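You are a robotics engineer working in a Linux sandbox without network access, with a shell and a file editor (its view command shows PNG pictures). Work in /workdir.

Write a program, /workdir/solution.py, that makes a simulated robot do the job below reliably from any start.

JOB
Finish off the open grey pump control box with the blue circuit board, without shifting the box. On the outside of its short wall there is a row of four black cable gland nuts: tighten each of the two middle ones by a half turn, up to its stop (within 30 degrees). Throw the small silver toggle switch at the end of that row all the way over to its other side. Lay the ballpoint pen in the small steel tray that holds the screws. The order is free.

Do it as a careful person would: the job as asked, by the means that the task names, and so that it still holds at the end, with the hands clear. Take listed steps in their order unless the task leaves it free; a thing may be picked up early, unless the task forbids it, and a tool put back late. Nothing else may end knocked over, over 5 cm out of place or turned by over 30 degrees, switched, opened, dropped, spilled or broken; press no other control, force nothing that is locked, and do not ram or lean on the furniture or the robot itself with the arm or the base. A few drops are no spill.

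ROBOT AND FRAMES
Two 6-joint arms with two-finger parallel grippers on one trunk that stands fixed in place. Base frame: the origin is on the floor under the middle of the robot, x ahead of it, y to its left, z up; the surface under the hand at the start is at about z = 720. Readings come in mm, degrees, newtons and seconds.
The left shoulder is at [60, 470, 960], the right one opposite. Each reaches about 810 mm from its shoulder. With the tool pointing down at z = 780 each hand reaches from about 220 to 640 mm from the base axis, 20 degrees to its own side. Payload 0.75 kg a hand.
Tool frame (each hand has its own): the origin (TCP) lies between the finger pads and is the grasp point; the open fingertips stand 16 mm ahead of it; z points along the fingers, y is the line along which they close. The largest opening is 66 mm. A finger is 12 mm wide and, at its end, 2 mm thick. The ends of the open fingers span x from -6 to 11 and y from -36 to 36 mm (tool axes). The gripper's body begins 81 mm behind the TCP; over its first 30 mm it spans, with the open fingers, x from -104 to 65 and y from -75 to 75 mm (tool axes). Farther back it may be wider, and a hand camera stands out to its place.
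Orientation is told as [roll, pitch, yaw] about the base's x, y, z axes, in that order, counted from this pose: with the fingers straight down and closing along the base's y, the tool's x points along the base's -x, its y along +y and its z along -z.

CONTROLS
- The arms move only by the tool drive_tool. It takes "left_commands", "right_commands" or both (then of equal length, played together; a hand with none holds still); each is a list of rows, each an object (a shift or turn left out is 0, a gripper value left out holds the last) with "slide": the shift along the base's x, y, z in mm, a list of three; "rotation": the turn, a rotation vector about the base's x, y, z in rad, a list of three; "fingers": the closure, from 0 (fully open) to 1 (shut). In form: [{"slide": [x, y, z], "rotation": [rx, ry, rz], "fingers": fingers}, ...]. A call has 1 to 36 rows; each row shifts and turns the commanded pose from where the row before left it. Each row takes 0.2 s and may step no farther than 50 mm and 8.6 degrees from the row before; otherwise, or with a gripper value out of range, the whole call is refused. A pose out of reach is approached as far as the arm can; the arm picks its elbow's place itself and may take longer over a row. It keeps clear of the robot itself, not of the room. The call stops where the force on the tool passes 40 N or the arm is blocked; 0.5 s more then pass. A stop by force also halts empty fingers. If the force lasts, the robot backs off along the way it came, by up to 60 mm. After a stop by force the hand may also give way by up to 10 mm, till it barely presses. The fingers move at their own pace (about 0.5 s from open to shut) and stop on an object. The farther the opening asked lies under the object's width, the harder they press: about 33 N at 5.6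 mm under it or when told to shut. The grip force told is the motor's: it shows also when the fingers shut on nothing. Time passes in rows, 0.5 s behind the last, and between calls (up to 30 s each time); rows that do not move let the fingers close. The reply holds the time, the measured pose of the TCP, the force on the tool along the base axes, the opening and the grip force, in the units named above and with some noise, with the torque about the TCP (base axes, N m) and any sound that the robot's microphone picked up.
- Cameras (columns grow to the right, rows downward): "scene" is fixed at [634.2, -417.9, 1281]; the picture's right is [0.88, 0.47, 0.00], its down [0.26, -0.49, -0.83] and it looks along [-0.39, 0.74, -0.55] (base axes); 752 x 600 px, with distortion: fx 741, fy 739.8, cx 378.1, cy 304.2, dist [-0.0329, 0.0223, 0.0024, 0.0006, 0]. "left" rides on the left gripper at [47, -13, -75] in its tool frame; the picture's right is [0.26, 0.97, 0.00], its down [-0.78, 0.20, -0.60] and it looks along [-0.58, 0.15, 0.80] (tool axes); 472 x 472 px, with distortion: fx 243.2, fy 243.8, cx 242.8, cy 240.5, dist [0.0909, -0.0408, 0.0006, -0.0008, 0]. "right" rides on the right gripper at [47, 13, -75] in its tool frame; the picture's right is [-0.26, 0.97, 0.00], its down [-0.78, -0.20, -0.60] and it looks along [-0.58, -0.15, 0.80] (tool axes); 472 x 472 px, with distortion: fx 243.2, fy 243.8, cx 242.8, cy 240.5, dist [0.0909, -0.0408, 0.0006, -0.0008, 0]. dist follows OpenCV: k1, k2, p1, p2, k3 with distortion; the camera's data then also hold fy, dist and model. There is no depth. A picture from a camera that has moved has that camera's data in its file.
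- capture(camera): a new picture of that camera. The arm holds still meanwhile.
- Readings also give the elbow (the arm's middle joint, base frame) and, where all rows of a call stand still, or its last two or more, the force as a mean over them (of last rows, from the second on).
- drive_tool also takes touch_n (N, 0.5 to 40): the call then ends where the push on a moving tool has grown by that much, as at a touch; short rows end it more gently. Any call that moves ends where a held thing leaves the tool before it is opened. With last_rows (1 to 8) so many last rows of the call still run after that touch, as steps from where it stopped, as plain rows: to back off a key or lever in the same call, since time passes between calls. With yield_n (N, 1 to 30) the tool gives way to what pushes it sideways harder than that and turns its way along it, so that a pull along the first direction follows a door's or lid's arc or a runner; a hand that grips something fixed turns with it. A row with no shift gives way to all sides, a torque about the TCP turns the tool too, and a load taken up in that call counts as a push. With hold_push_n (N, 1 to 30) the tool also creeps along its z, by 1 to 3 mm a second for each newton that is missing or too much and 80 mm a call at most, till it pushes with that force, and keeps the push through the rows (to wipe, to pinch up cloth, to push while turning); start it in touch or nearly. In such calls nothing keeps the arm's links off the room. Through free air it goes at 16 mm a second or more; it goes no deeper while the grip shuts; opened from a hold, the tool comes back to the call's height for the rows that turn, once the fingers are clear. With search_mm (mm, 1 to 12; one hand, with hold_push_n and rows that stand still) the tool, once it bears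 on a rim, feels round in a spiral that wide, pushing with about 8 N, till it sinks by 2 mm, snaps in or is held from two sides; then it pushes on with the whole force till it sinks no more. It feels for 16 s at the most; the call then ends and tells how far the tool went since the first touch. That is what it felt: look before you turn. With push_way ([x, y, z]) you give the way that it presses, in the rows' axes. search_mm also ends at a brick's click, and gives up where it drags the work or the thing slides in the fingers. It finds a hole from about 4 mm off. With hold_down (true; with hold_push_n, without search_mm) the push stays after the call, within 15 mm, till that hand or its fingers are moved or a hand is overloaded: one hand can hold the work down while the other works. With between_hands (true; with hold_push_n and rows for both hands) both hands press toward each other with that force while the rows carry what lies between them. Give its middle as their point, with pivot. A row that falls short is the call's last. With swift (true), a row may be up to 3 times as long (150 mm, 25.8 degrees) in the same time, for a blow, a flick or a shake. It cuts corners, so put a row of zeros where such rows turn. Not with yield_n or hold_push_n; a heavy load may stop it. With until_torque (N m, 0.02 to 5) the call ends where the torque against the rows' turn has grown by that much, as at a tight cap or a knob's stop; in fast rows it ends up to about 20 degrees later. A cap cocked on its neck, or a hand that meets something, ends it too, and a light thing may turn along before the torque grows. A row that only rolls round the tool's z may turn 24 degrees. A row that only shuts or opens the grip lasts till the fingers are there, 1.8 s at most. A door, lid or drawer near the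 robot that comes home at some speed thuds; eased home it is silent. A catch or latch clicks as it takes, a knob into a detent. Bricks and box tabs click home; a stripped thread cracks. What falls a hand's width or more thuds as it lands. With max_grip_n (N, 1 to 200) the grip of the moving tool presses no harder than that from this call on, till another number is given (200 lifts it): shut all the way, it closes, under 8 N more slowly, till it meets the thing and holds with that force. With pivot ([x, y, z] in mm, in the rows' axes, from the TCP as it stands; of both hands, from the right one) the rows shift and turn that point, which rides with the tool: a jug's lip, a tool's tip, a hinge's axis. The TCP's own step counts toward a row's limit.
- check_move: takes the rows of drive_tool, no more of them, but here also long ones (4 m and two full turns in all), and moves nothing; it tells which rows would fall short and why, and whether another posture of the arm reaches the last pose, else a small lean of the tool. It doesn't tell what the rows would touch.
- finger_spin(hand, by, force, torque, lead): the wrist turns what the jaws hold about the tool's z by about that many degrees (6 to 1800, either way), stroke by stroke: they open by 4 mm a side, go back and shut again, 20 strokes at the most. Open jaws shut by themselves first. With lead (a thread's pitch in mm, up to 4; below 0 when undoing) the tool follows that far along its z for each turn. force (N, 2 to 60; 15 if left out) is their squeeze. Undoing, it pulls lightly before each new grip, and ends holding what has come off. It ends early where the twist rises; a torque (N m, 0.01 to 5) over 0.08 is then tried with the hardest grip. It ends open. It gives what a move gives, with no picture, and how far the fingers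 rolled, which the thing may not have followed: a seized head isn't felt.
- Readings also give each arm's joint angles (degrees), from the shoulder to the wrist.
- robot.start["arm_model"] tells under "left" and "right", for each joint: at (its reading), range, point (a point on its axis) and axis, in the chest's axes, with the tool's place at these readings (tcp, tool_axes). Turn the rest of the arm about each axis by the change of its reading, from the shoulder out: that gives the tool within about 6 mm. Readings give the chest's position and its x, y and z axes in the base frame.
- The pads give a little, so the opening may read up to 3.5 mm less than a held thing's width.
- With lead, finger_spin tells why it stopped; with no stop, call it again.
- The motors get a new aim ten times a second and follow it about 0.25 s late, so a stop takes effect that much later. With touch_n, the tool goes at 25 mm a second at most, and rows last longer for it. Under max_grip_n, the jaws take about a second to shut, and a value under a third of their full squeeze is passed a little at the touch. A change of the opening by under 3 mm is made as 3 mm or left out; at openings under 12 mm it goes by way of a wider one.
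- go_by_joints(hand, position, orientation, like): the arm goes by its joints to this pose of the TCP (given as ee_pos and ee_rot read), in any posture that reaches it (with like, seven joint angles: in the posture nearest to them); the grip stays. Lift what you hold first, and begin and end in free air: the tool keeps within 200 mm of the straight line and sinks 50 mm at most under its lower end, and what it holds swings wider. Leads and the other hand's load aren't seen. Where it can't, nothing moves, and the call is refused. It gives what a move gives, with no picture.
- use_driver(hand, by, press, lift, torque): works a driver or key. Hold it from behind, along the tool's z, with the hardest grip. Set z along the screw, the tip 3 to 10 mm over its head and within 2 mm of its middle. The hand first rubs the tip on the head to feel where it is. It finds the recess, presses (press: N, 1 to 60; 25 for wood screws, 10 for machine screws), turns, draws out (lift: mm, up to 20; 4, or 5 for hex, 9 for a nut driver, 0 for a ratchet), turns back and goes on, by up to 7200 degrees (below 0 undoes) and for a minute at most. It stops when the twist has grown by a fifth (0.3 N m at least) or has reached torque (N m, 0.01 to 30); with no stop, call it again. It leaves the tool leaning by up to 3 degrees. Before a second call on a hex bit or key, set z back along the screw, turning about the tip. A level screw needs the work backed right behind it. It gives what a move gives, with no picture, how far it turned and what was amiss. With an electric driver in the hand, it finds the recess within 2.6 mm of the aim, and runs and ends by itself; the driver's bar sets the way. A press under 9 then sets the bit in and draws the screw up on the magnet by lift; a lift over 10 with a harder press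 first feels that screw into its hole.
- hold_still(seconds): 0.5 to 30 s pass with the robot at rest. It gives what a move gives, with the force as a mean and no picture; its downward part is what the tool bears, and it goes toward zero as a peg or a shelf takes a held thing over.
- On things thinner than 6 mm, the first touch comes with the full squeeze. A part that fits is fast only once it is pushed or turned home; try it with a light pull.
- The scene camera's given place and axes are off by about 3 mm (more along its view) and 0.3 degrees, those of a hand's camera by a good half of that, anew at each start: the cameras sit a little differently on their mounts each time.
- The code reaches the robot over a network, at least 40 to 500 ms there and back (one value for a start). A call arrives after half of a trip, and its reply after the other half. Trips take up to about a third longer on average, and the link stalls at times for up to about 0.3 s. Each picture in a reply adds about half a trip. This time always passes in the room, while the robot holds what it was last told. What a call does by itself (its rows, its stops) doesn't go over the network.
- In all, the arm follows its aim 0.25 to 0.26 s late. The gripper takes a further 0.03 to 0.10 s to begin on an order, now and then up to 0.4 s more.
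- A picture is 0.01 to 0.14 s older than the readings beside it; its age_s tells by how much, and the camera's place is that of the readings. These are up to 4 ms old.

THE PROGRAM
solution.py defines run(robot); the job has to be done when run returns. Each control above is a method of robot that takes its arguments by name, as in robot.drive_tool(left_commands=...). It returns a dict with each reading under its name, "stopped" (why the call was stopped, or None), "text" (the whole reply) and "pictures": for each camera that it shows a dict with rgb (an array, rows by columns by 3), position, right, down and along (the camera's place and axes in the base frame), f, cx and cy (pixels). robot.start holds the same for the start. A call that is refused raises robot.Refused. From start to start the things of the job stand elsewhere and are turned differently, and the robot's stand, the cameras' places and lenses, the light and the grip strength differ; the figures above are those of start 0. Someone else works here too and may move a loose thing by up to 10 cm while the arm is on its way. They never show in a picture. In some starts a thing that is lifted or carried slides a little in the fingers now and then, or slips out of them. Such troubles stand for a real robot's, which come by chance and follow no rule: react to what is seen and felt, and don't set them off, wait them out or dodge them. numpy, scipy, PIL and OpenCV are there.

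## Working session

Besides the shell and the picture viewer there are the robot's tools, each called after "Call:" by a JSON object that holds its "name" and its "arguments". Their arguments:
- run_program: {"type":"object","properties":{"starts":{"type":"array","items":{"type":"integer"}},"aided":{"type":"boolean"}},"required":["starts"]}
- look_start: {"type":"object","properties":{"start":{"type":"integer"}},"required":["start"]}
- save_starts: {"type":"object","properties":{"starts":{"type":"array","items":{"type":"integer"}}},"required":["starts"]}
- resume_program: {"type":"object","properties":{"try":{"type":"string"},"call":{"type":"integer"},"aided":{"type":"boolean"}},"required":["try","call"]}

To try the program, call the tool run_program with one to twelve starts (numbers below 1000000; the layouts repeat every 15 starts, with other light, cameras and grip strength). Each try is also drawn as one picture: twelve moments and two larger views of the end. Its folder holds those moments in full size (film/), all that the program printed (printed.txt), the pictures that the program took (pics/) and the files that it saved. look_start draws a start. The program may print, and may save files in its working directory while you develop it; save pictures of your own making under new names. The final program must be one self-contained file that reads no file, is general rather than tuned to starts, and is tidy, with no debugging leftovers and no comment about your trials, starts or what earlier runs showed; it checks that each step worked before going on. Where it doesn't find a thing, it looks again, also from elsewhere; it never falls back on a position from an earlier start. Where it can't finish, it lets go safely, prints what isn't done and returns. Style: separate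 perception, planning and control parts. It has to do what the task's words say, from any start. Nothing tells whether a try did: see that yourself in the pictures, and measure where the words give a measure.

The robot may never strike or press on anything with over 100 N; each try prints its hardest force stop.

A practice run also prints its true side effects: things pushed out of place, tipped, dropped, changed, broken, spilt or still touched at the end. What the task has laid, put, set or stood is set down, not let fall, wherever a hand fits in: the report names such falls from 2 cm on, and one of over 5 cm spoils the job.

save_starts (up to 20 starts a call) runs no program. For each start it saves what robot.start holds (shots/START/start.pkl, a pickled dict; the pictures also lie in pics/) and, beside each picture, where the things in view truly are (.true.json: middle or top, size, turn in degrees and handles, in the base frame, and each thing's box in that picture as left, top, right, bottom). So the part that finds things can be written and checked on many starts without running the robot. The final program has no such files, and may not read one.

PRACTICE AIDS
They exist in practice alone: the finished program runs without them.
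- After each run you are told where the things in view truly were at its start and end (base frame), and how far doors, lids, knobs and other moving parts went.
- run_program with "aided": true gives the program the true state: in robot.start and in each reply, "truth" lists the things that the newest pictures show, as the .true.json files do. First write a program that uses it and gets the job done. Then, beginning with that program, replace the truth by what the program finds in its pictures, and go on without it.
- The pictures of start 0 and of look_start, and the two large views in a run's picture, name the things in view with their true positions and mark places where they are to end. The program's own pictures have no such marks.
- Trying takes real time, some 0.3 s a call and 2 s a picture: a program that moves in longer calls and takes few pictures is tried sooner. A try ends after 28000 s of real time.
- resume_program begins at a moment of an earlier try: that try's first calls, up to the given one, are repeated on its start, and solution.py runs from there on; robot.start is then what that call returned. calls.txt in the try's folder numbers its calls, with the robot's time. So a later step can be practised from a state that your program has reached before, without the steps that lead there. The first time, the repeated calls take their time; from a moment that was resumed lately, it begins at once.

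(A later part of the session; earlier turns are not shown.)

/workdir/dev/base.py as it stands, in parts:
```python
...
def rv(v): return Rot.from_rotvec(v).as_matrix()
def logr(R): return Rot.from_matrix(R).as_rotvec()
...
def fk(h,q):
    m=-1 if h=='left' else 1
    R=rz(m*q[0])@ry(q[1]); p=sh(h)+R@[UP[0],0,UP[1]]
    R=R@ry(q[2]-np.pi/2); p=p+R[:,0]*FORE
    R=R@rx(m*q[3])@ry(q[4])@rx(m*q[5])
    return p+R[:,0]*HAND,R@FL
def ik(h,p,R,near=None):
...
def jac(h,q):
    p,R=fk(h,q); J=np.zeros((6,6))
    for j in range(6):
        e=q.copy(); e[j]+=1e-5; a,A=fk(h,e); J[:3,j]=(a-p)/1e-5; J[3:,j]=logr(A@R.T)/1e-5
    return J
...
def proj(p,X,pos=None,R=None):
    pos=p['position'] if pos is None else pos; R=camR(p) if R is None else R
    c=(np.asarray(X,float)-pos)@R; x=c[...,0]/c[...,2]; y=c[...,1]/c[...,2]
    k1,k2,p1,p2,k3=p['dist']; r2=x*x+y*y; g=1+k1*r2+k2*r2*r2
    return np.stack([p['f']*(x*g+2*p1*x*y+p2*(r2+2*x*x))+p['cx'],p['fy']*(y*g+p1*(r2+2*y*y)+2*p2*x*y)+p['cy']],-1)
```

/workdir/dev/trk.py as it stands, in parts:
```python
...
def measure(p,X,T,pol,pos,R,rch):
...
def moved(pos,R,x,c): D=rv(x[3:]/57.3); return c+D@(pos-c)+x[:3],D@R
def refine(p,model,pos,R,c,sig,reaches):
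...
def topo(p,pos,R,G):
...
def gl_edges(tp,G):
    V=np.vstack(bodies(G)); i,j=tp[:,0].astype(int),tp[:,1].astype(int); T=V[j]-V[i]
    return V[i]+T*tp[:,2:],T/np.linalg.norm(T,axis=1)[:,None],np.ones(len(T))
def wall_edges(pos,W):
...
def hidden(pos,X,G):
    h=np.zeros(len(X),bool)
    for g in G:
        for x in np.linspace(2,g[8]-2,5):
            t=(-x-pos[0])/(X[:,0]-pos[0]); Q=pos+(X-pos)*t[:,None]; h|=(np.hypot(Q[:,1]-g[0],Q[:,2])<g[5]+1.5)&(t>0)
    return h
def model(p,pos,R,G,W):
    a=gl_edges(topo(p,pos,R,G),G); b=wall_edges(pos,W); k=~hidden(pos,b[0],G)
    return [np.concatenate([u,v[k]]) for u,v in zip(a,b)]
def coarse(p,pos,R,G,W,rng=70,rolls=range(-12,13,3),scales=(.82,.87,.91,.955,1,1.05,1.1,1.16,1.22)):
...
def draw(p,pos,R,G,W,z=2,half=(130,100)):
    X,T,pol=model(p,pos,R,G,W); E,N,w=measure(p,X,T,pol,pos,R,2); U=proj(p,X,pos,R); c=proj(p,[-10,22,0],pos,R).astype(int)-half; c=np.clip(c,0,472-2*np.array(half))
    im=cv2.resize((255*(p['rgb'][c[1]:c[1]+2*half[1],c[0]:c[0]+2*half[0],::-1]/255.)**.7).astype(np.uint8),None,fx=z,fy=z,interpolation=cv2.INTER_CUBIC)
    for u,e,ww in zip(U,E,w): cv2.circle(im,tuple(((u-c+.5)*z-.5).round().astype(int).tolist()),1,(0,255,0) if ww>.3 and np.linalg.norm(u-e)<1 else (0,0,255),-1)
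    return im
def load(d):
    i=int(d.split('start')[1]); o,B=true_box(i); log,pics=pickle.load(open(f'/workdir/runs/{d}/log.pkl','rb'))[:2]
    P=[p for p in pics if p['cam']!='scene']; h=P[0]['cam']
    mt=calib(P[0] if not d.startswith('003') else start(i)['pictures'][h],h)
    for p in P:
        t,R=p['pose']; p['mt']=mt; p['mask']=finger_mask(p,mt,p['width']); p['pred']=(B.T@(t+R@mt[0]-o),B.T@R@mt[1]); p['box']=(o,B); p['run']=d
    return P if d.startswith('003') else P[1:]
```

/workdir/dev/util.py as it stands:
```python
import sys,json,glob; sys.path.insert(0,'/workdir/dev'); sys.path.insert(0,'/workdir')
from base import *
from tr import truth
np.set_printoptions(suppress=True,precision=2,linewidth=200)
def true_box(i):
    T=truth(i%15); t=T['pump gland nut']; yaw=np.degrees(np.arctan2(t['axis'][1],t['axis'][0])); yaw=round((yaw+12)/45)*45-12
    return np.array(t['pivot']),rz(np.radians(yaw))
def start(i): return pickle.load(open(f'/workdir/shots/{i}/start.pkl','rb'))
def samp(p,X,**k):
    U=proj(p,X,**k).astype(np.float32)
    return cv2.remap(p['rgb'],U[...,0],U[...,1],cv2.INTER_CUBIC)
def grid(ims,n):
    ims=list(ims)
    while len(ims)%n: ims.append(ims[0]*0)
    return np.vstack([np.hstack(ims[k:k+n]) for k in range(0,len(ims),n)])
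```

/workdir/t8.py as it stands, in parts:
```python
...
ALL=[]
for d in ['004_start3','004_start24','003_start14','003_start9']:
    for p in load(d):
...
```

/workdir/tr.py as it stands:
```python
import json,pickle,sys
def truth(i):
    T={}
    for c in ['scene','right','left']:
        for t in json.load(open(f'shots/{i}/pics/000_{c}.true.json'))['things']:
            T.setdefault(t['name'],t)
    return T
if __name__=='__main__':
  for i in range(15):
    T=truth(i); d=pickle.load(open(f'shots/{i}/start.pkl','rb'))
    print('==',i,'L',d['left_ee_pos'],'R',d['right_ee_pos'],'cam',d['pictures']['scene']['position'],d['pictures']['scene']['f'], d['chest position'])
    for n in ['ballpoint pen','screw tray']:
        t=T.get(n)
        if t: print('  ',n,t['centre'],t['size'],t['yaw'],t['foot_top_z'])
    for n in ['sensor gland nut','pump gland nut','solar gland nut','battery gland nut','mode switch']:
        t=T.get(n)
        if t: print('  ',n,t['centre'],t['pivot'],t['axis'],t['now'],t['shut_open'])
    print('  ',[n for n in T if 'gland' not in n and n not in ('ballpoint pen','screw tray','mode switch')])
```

View /workdir/v/a.png

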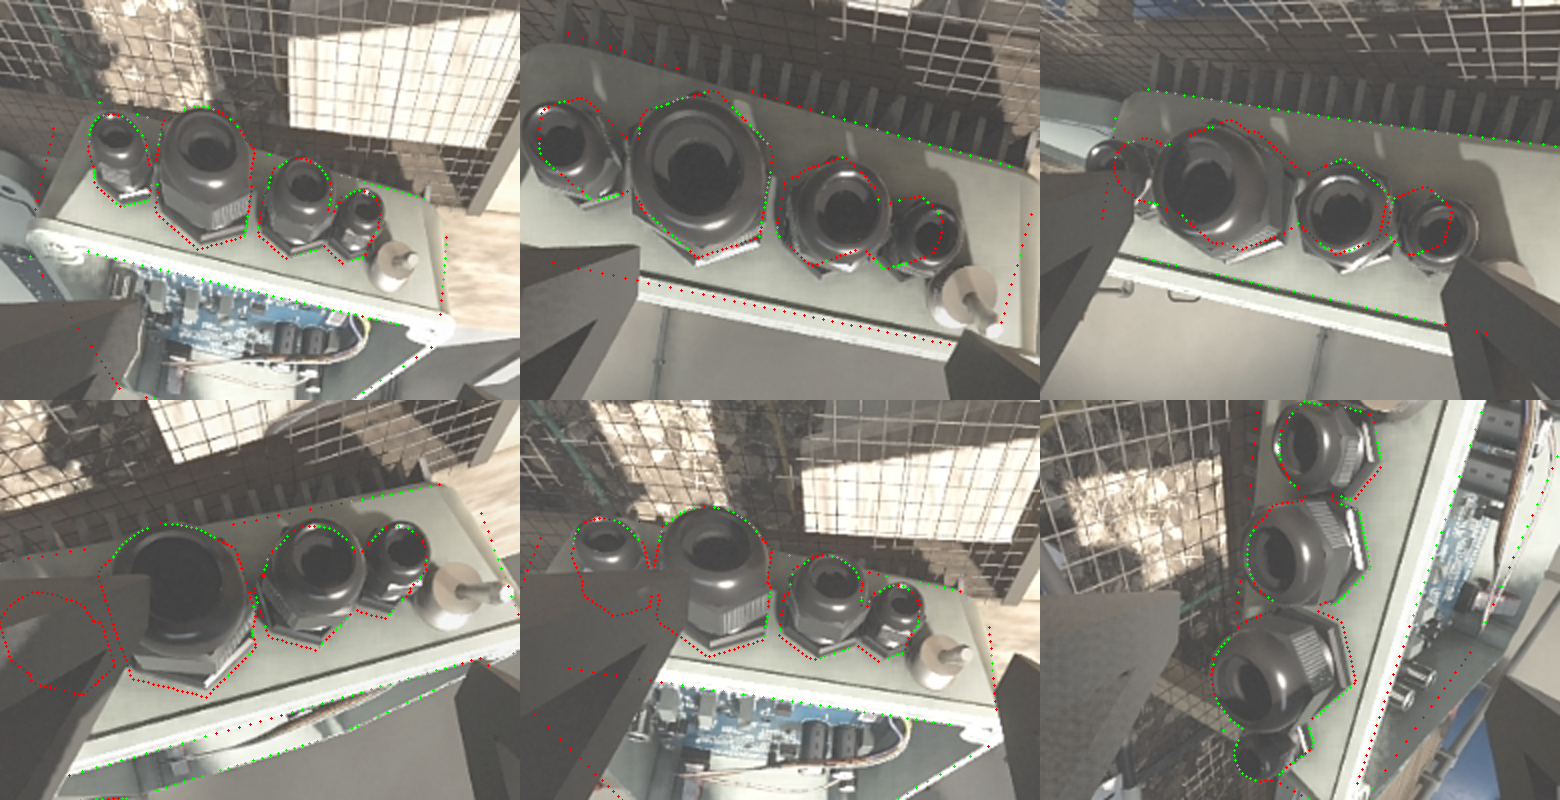

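```bash
cd /workdir; cat > t9.py <<'E'
import sys; sys.path.insert(0,'dev')
from trk import *
ALL=pickle.load(open('all.pkl','rb')); C=np.array([-10,20,0.])
W[1]=-32; G[:,3]=-5
th0=np.r_[G.ravel(),W]; sg=np.r_[np.tile([.2,2,1,10,2,2,2,2,2,2,20],4),[2,3,2,2,.3,1,1,2,2,2,2]]; sg[11]=.01; sg[[0,22,33]]=.03; th=th0.copy()
def un(th): return th[:44].reshape(4,11),th[44:]
for it,rch in enumerate((6,5,4,4,3,3,3,2,2,2,2,2)):
    G,W=un(th); H=np.diag(1/sg**2)*10; b=(th-th0)/sg**2*10
    for p in ALL:
        if it in (0,3,6):
            a,A,s=coarse(p,*p['pred'],G,W); rs=(8,6,4,4)
        else: a,A=p['fit']; rs=(rch+1,rch)
        a,A,s2=refine(p,lambda a,A:model(p,a,A,G,W),a,A,C,np.array([10,10,10,2,2,2.]),rs); p['fit']=(a,A); p['s']=s2
        tp=topo(p,a,A,G); k=~hidden(a,wall_edges(a,W)[0],G)
        def ed(th):
            G,W=un(th); return [np.concatenate([u,v[k]]) for u,v in zip(gl_edges(tp,G),wall_edges(a,W))]
        X,T,pol=ed(th); E,N,w=measure(p,X,T,pol,a,A,rch)
        f=lambda X,x:((proj(p,X,*moved(a,A,x,C))-E)*N).sum(1); z=np.zeros(6); r=f(X,z)
        Jp=np.column_stack([(f(X,e*.01)-r)/.01 for e in np.eye(6)]); Jt=np.column_stack([(f(ed(th+e*.01)[0],z)-r)/.01 for e in np.eye(len(th))])
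        w=np.sqrt(w/(1+(r/max(.5,rch/3))**2)); Jp*=w[:,None]; Jt*=w[:,None]; r=r*w
        Pm=np.linalg.solve(Jp.T@Jp+np.eye(6)*.01,Jp.T); Jt-=Jp@(Pm@Jt); r-=Jp@(Pm@r); H+=Jt.T@Jt; b+=Jt.T@r
    th-=1.3*np.linalg.solve(H,b); print(it,np.mean([p['s'] for p in ALL]).round(3),end='; ')
G,W=un(th); print(); print(G); print(W)
pickle.dump(ALL,open('all.pkl','wb')); pickle.dump((G,W),open('gw.pkl','wb'))
cv2.imwrite('v/a.png',grid([draw(ALL[k],*ALL[k]['fit'],G,W) for k in (0,2,3,5,15,13)],3))
for p in ALL:
    o,B=p['box']; a,A=p['fit']; Rt=B@A@p['mt'][1].T; t=o+B@a-Rt@p['mt'][0]; q=ik(p['hand'],t,Rt,p['q'])
    if p['run'] in('004_start3','003_start14'): print(p['run'][-3:],round(p['s'],2),(t-p['pose'][0]).round(1),np.degrees(logr(Rt@p['pose'][1].T)).round(1),np.degrees(p['q']).round(),np.degrees(q-p['q']).round(1))
E
time python3 t9.py
```

```text
0 0.385; 1 0.458; 2 0.503; 3 0.536; 4 0.552; 5 0.559; 6 0.544; 7 0.563; 8 0.561; 9 0.562; 10 0.562; 11 0.564; 
[[-30.91  11.06   4.49   0.39   8.81   9.06   8.1   17.37  23.74   6.52  -2.18]
 [  0.    19.15   4.19  -0.05  15.2   17.98   8.43  22.38  32.11  10.63  -9.98]
 [ 35.81  15.02   4.33   0.13  11.76  13.87   9.07  19.47  27.03   8.76 -20.99]
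 [ 60.59  10.77   4.25  -0.62   8.59   8.73   7.93  17.63  22.35   5.53  -1.82]]
[  3.83 -29.67  -1.85   3.51  31.43 -64.18 114.23 278.19 -61.35 110.58  15.42]
rt3 0.67 [12.9  3.9  0.8] [ 3.6 -1.7  2.1] [ 54.  27. 102. -67.  31.  96.] [-0.1  2.1 -3.4  0.8  4.7 -2.7]
rt3 0.64 [16.9  1.6  7.4] [ 1.2 -3.4  0. ] [  56.   36.  108. -110.   40.  141.] [-1.3  1.1 -1.8 -2.4  2.  -0.8]
rt3 0.64 [16.9  0.6  7.1] [ 1.3 -3.3  0.5] [  53.   44.  100. -113.   37.  140.] [-0.9  1.4 -2.6 -0.8  2.2 -2. ]
rt3 0.44 [-11.    8.3   6.9] [-1.4 -8.1 -0.9] [  43.   42.  107. -162.   29.  170.] [ 0.9  0.5  5.3 -1.9 13.3 -0.2]
rt3 0.67 [13.   6.2  4.6] [ 2.5 -2.   1.2] [ 57.  50.  80. -75.  50. 116.] [-0.8  1.4 -2.4 -1.   2.6 -1.8]
rt3 0.51 [12.3  8.1  3.8] [ 3.  -1.3  0.9] [ 56.  51.  75. -64.  51.  74.] [-0.8  1.3 -2.4 -0.8  2.8 -2.3]
rt3 0.33 [-19.5   5.    0.7] [3.2 1.8 1.5] [ 41.  40. 101.  26. -11.  12.] [  2.2  -2.4   2.6  26.7   0.5 -25. ]
rt3 0.5 [ 3.6  4.5 -6.5] [ 2.4  2.  -1.6] [38. 40. 83.  6. 28. -8.] [-0.7  1.8 -3.1  0.3  4.5 -2.4]
rt3 0.65 [ 2.6  6.7 -2.6] [ 2.6  2.  -1.4] [ 36.  51.  55.   9.  61. -29.] [-0.5  2.6 -5.  -1.   5.8 -0.9]
rt3 0.51 [ 3.3  5.8 -1.2] [4.3 1.3 0.5] [41. 57. 42. -5. 73. 30.] [ 0.2  5.1 -9.9 -2.3  8.7 -0. ]
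rt3 0.55 [ 8.2  6.3 -3.3] [ 4.  -0.2  1.3] [ 48.  37.  87. -37.  34.  63.] [-0.   2.1 -3.3 -1.   4.8 -0.8]
rt3 0.5 [10.3  7.5 -1.5] [ 3.9 -0.7  1.6] [ 48.  39.  88. -51.  28.  32.] [-0.2  1.7 -3.  -0.   4.7 -2. ]
rt3 0.6 [14.3  5.7  2.5] [ 2.7 -3.   1.5] [ 50.  40.  94. -84.  27.  20.] [-0.3  1.6 -2.2 -1.4  3.7 -0.9]
rt3 0.51 [10.5  3.   0.7] [ 1.  -8.3  2. ] [  52.   42.   99. -106.   33.   43.] [ 0.9  3.5 -1.1 -7.2  9.3  6.3]
rt3 0.49 [10.1  7.4 -0.7] [ 3.8 -0.7  1.3] [ 48.  41.  88. -48.  30. -62.] [-0.2  1.6 -2.9 -0.4  4.5 -1.6]
rt3 0.58 [11.8  7.1  0.5] [4.2 1.2 0.8] [  48.   41.   87.  -47.   31. -107.] [-0.8  1.9 -4.7  4.3  5.6 -7. ]
rt3 0.57 [ 8.6  6.9 -2.4] [4.2 2.1 0.4] [  46.   43.   75.  -25.   41. -131.] [-0.7  2.8 -5.7  1.3  6.9 -3.7]
rt3 0.59 [15.1  5.   4.7] [ 3.7 -0.8  1.5] [ 51.  40.  96. -80.  29. -73.] [-0.6  1.4 -3.9  5.4  3.7 -8.1]
t14 0.55 [ 2.3 -3.1  3. ] [ 0.3 -1.8 -0.7] [ 60.  23.  91. -43.  45.  74.] [ 0.4  0.2 -0.2 -2.4 -0.2  1. ]
t14 0.59 [-0.1 -4.6  3.4] [ 2.2 -1.4  1. ] [ 49.  49.  49. -13.  67.  40.] [ 1.2  2.1 -4.4 -2.9  3.6  1.8]
t14 0.61 [ 1.1 -2.1  1.8] [ 1.2 -1.3  0. ] [ 48.  54.  46. -13.  64.  40.] [ 0.6  0.8 -1.6 -2.   1.   0.8]
t14 0.59 [ 1.  -2.6  1.6] [ 1.4 -1.3 -0. ] [ 47.  58.  43. -13.  63.  39.] [ 0.7  1.1 -2.2 -2.1  1.5  0.8]
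t14 0.61 [ 0.6 -4.3  3.1] [ 0.7 -1.4 -0.7] [ 53.  40.  77. -34.  43.  62.] [ 0.6  0.3 -0.8 -1.8  0.5  0.6]
t14 0.58 [ 0.5 -4.6  2.5] [ 0.8 -1.3 -0.6] [ 52.  44.  72. -34.  40.  61.] [ 0.6  0.5 -1.  -1.7  0.7  0.5]
t14 0.58 [ 0.7 -5.   2.7] [ 0.7 -1.3 -0.8] [ 51.  49.  68. -34.  40.  60.] [ 0.6  0.5 -1.1 -1.6  0.6  0.3]
t14 0.6 [ 0.2 -7.5  4.9] [-0.1 -1.6 -1.4] [ 59.  38.  93. -73.  35. 104.] [ 0.5  0.2 -0.5 -2.5  0.   1.1]
t14 0.41 [-38.    8.5  17.9] [-1.3 -3.9 -3.9] [ 56.  43.  87. -75.  33. 103.] [  3.1  -6.7  12.1 -15.7   0.   15.9]
t14 0.38 [-29.4   5.8  15.8] [-0.9 -2.9 -4.7] [ 54.  47.  82. -75.  32. 102.] [  1.8  -6.   10.9 -15.   -2.   13.7]
t14 0.32 [ 12.9 -13.4  -0.7] [-1.  -0.8 -4.3] [ 50.  43.  94. -87.  28. 113.] [-1.3  1.7 -2.7 -4.3 -3.9  0.4]
t14 0.53 [-0.4 -7.8  4.6] [ 0.1 -1.5 -0.9] [ 59.  52.  71. -65.  38.  94.] [ 0.6  0.5 -1.3 -1.5  0.5  0.2]
t14 0.6 [ 0.6 -7.3  4.7] [-0.  -1.6 -1.3] [ 61.  37.  93. -71.  38. 102.] [ 0.5  0.3 -0.7 -2.1  0.1  0.7]
t14 0.56 [ 0.8 -7.2  4.5] [-0.  -1.7 -1.2] [ 61.  37.  93. -70.  38. 102.] [ 0.5  0.3 -0.7 -2.3  0.1  0.9]
t14 0.44 [-54.9  21.3  20.3] [-2.7 -4.8 -6. ] [ 61.  37.  93. -71.  38. 102.] [  4.8  -9.7  17.5 -19.1  -0.8  20.1]
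t14 0.44 [-58.8   4.   20.1] [-1.  -5.2 -1.7] [ 61.  37.  93. -70.  38. 102.] [  7.6  -6.1  10.6 -10.    5.2  14.1]
t14 0.46 [-1.3 -9.4  3.5] [ 0.1 -2.4 -0.3] [ 61.  37.  93. -71.  38. 102.] [ 1.2  1.  -1.4 -2.7  1.7  2. ]
real	1m42.935s
user	1m42.529s
sys	0m0.401s
```

View /workdir/v/a.png

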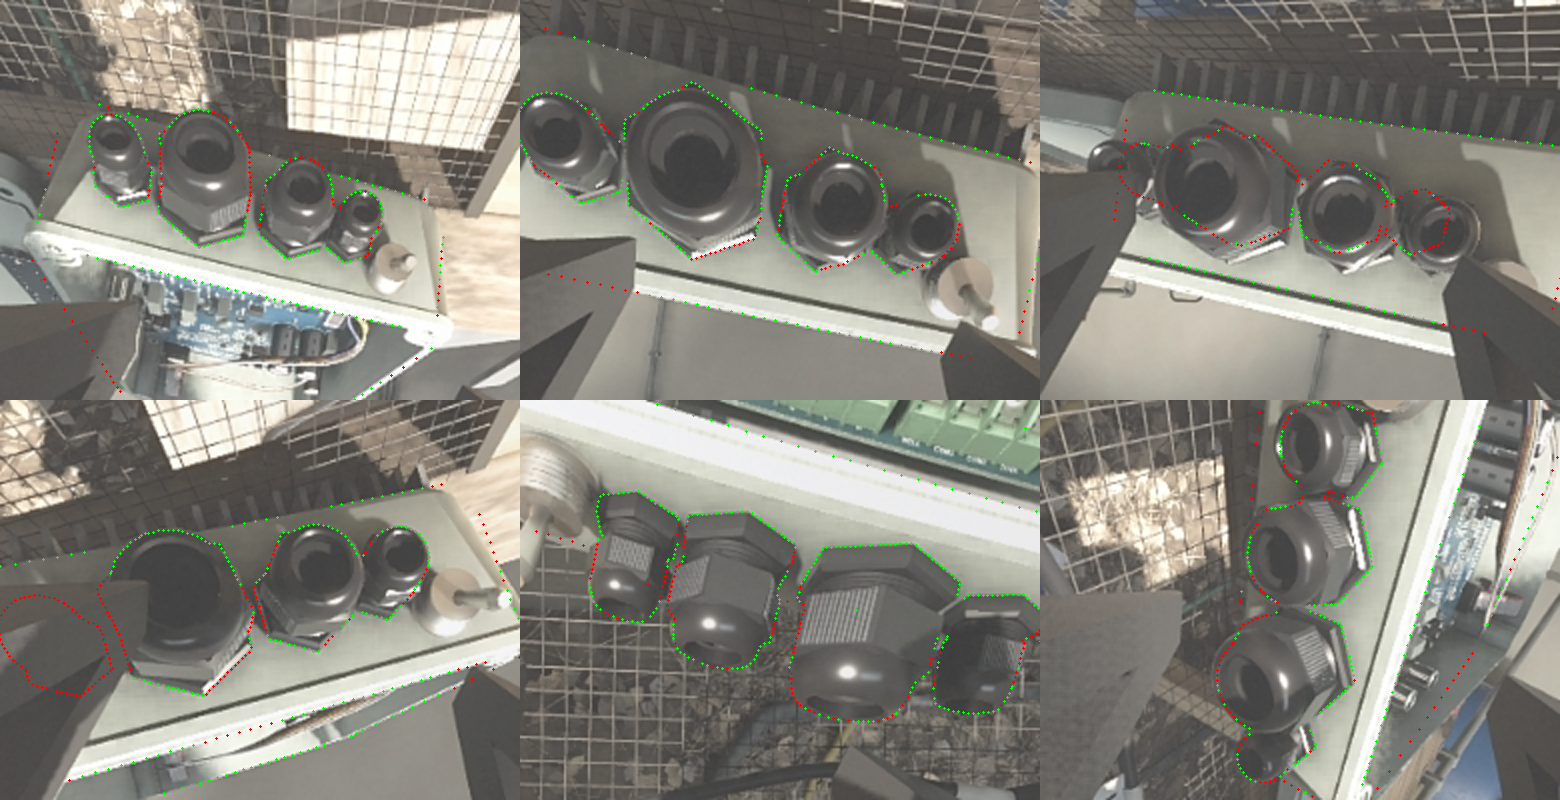

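```bash
cd /workdir; cat > t10.py <<'E'
import sys; sys.path.insert(0,'dev')
from util import *
from scipy.optimize import least_squares
for d,h in [('003_start14','left'),('003_start9','right'),('004_start3','left')]:
    log,pics=pickle.load(open(f'runs/{d}/log.pkl','rb'))
    tau=np.array([jac(h,q).T@np.r_[np.array(F)/1000,Tq] for qc,q,F,Tq in log])
    def lag(x):
        o=[]
        for qc,q,_,_ in log:
            p,R=fk(h,qc); o.append(ik(h,p+x[:3],R@rv(x[3:6]/57.3),qc)-q)
        return np.degrees(o)
    s=least_squares(lambda x:(lag(x)-tau*x[6:12]-x[12:]).ravel().tolist()+(x[12:]*.3).tolist(),np.zeros(18),loss='soft_l1',f_scale=.2)
    print(d,'off',s.x[:6],'kp',57.3/s.x[6:12],'c',s.x[12:],'res',s.fun[:-6].reshape(-1,6).std(0))
    L=lag(s.x)
    if d=='003_start14':
        for k in [0,1,2,3,4,9,10,11,12,20,21,22,23,24]+list(range(33,len(L))): print(k,np.degrees(log[k][1]-log[k-1][1]).round(1),L[k],tau[k])
E
python3 t10.py; sed -n 1,12p runs/003_start14/calls.txt | tr '\n' ' '
```

```text
003_start14 off [-2.28  0.18  4.81  0.55 -0.58  0.13] kp [ 1166.12  -150.07  -449.13  -160.28 -3374.16   341.49] c [ 0.23 -1.   -0.21  0.02  0.16 -0.  ] res [0.17 0.6  0.21 0.26 0.24 0.28]
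0 [ -1.2 -13.4  -2.   28.    7.2 -28.5] [ 0.43 -0.32  0.36 -0.19 -0.26 -0.03] [ 0.02 -2.63 -1.92 -0.36 -0.1   0.06]
1 [3.9 3.6 4.5 3.4 3.1 3.9] [ 0.56  0.01 -0.04  0.36  0.71  0.14] [-0.31 -2.27 -1.76 -0.6  -0.42 -0.05]
2 [ 0.1  0.1 -0.   0.2  0.2  0.1] [ 0.45 -0.05 -0.03  0.17  0.51  0.08] [-0.17 -2.73 -1.91 -0.69 -0.36 -0.12]
3 [-7.8 -5.3 -7.6 -7.4 -7.7 -8. ] [ 0.1  -2.61 -0.62 -0.39  0.16 -0.07] [0.33 4.18 2.24 0.72 0.15 0.11]
4 [ 0.  -0.1 -0.1 -0.   0.1 -0. ] [ 0.06 -2.52 -0.55 -0.37  0.06 -0.04] [ 0.43  3.82  1.83  0.6  -0.06  0.08]
9 [ 0.  -0.  -0.   0.2 -0.1  0.2] [ 0.48 -2.21 -0.11 -0.31  0.46  0.52] [ 0.8   2.59  0.41  0.24 -0.9   0.01]
10 [ 0.5 -0.   0.  -0.5  0.4  1.4] [ 0.3  -1.91  0.16  0.47  0.39 -0.61] [ 1.06 -0.17 -3.61 -0.45 -2.41  0.04]
11 [ 0.2 -0.   0.3  0.8  0.4 -0.2] [ 0.35 -1.58  0.22 -0.01  0.24 -0.1 ] [ 0.64  0.19 -2.   -0.37 -1.52 -0.04]
12 [ 0.3  0.   0.4 -0.   0.2  0.6] [ 0.33 -1.31  0.1   0.3   0.37 -0.39] [ 0.13 -0.74 -2.74 -0.42 -1.48  0.07]
20 [ 0.4  0.4  0.2 -0.   0.3  0.7] [ 0.36  0.02 -0.25  0.53  0.69 -0.4 ] [-0.72 -2.39 -1.55 -0.54 -0.19 -0.04]
21 [-0.   0.1 -0.   0.2  0.3 -0.6] [ 0.1  -0.4  -0.56  0.01  0.13 -0.13] [-0.43 -0.12  1.8   0.42  1.32  0.1 ]
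22 [-0.4 -0.  -0.1  0.  -0.4 -0.8] [ 0.14 -0.67 -0.74 -0.3   0.2   0.36] [-0.54  0.74  3.06  0.56  1.7   0.01]
23 [-0.1  0.  -0.4 -0.5  0.   0.1] [-0.02 -0.97 -0.61 -0.15 -0.12 -0.03] [-0.68  1.4   2.61  0.55  1.4   0.06]
24 [-0.4  0.  -0.4 -0.1 -0.3 -0.6] [ 0.07 -1.29 -0.56 -0.35 -0.09  0.27] [0.12 1.91 2.94 0.77 1.28 0.07]
33 [ -7.7  27.4 -38.9  33.7  26.1 -29.7] [-0.08 -0.41 -0.35  0.3   0.21 -0.28] [-0.89  2.33  6.27  0.15  5.04  0.01]
34 [-1.   5.7 -2.6  0.1 -2.7 -0.3] [-0.04 -0.23 -0.77  0.15 -0.07 -0.24] [-1.09  2.04  5.67  0.04  4.98 -0.  ]
35 [-0.5  4.  -3.   0.  -1.1 -0.2] [-0.04 -0.13 -0.92  0.2  -0.03 -0.36] [-0.46  2.8   6.34  0.25  5.46 -0.04]
36 [  6.2 -18.3  33.6 -20.8 -19.9  22.3] [ 0.41 -2.88  0.31 -0.39 -0.21  0.37] [ 1.65  1.44 -4.22 -0.22 -3.32  0.05]
37 [-1.5  4.2 -4.3 -0.2 -2.5 -0.7] [ 0.04 -0.07 -0.76 -0.43  0.    0.25] [-1.37  0.05  4.08  0.44  3.1   0.1 ]
38 [-1.1  4.5 -4.  -0.1 -0.9 -0.8] [ 0.1  -0.08 -0.89 -0.06  0.04  0.15] [-0.8   0.73  4.59  0.4   3.23 -0.07]
39 [  7.9 -10.4  24.5 -39.4  -4.1  43.6] [ 0.45 -2.73  0.27 -0.43  0.07  0.34] [ 1.32  2.4  -2.8  -0.47 -1.96  0.06]
40 [-2.7  4.5 -6.1 -1.2 -2.4 -0.6] [ 0.15 -0.11 -0.69 -0.09  0.2  -0.25] [-1.52 -1.09  2.66  0.67  1.94  0.14]
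41 [-1.6  4.4 -4.8 -0.  -1.1 -1.4] [ 0.07 -0.06 -0.87  0.28  0.17 -0.48] [-1.21 -1.39  2.56  0.41  1.98 -0.05]
42 [ -4.2  -4.5  12.2 -12.4  -4.1  10.7] [-0.04 -2.72  0.06  0.63  0.05 -0.57] [ 1.99  3.29 -2.05 -0.29 -1.71  0.07]
43 [  9.    8.9 -23.1  21.8  10.  -19. ] [ 0.41  0.14 -1.4   0.69  0.65 -0.6 ] [-2.25 -1.21  2.99  0.43  2.41 -0.03]
44 [  2.2 -14.6  21.2  -5.3   0.3   8.5] [ 0.44 -2.76  0.35 -0.12 -0.02  0.23] [ 2.04  2.6  -2.67 -0.4  -2.29  0.05]
45 [ 0.  -0.2  0.3 -0.1  0.   0.1] [ 0.39 -2.59  0.05  0.01 -0.04  0.09] [ 1.31  2.55 -2.8  -0.44 -2.12  0.09]
46 [-0.  -0.1  0.   0.3 -0.1 -0.6] [ 0.41 -2.52  0.03 -0.31  0.09  0.66] [ 1.66  3.78 -0.92 -0.16 -1.76 -0.08]
47 [ 0.  -0.   0.   0.  -0.   0.1] [ 0.41 -2.47  0.   -0.32  0.11  0.61] [ 1.48  3.57 -0.88 -0.16 -1.67 -0.07]
48 [ 0.1  0.   0.  -0.5 -0.   0.7] [ 0.3  -2.48 -0.03  0.21  0.13 -0.04] [ 1.04  3.03 -0.78 -0.13 -1.52 -0.03]
49 [ 0. -0. -0.  0.  0. -0.] [ 0.28 -2.46 -0.02  0.16  0.1  -0.  ] [ 0.47  3.35 -0.49 -0.09 -1.35 -0.02]
50 [-0.  -0.1  0.   0.2 -0.1 -0. ] [ 0.3  -2.39 -0.06 -0.02  0.18  0.04] [ 1.03  3.47  0.02  0.07 -1.41 -0.04]
51 [ 0.   0.  -0.1  0.1  0.1 -0.1] [ 0.27 -2.41  0.03 -0.14  0.06  0.09] [ 0.73  3.36  0.01 -0.   -1.28 -0.08]
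52 [ 0.1 -0.   0.1 -0.2  0.1  0. ] [ 0.22 -2.38 -0.04  0.05 -0.06  0.07] [ 1.06  2.7  -0.87 -0.2  -1.32 -0.07]
53 [-0.  -0.1  0.1 -0.1 -0.1  0. ] [ 0.25 -2.32 -0.12  0.11  0.07  0.04] [ 1.08  3.16 -0.5  -0.07 -1.37 -0.04]
003_start9 off [-0.57 -2.86  9.52 -0.71 -0.56  0.3 ] kp [-24137.76   -157.9    -533.03   -296.2   -1357.09    -20.77] c [-0.09 -1.84  0.13  0.03  0.11 -0.  ] res [0.28 0.77 0.27 0.19 0.27 0.2 ]
004_start3 off [ 0.91 -0.24  7.72  0.52 -1.07 -0.36] kp [-5159.78  -172.25  -398.23   138.36   424.53    90.03] c [-0.03 -0.83 -0.58 -0.09 -0.01 -0.  ] res [0.16 0.78 0.21 0.35 0.2  0.44]
1 3.0 s drive_tool 2 3.1 s capture 3 4.8 s drive_tool 4 5.6 s drive_tool 5 8.0 s drive_tool 6 8.9 s drive_tool 7 11.3 s drive_tool 8 12.1 s drive_tool 9 14.5 s drive_tool 10 15.3 s drive_tool 11 16.2 s drive_tool 12 17.0 s drive_tool 
```

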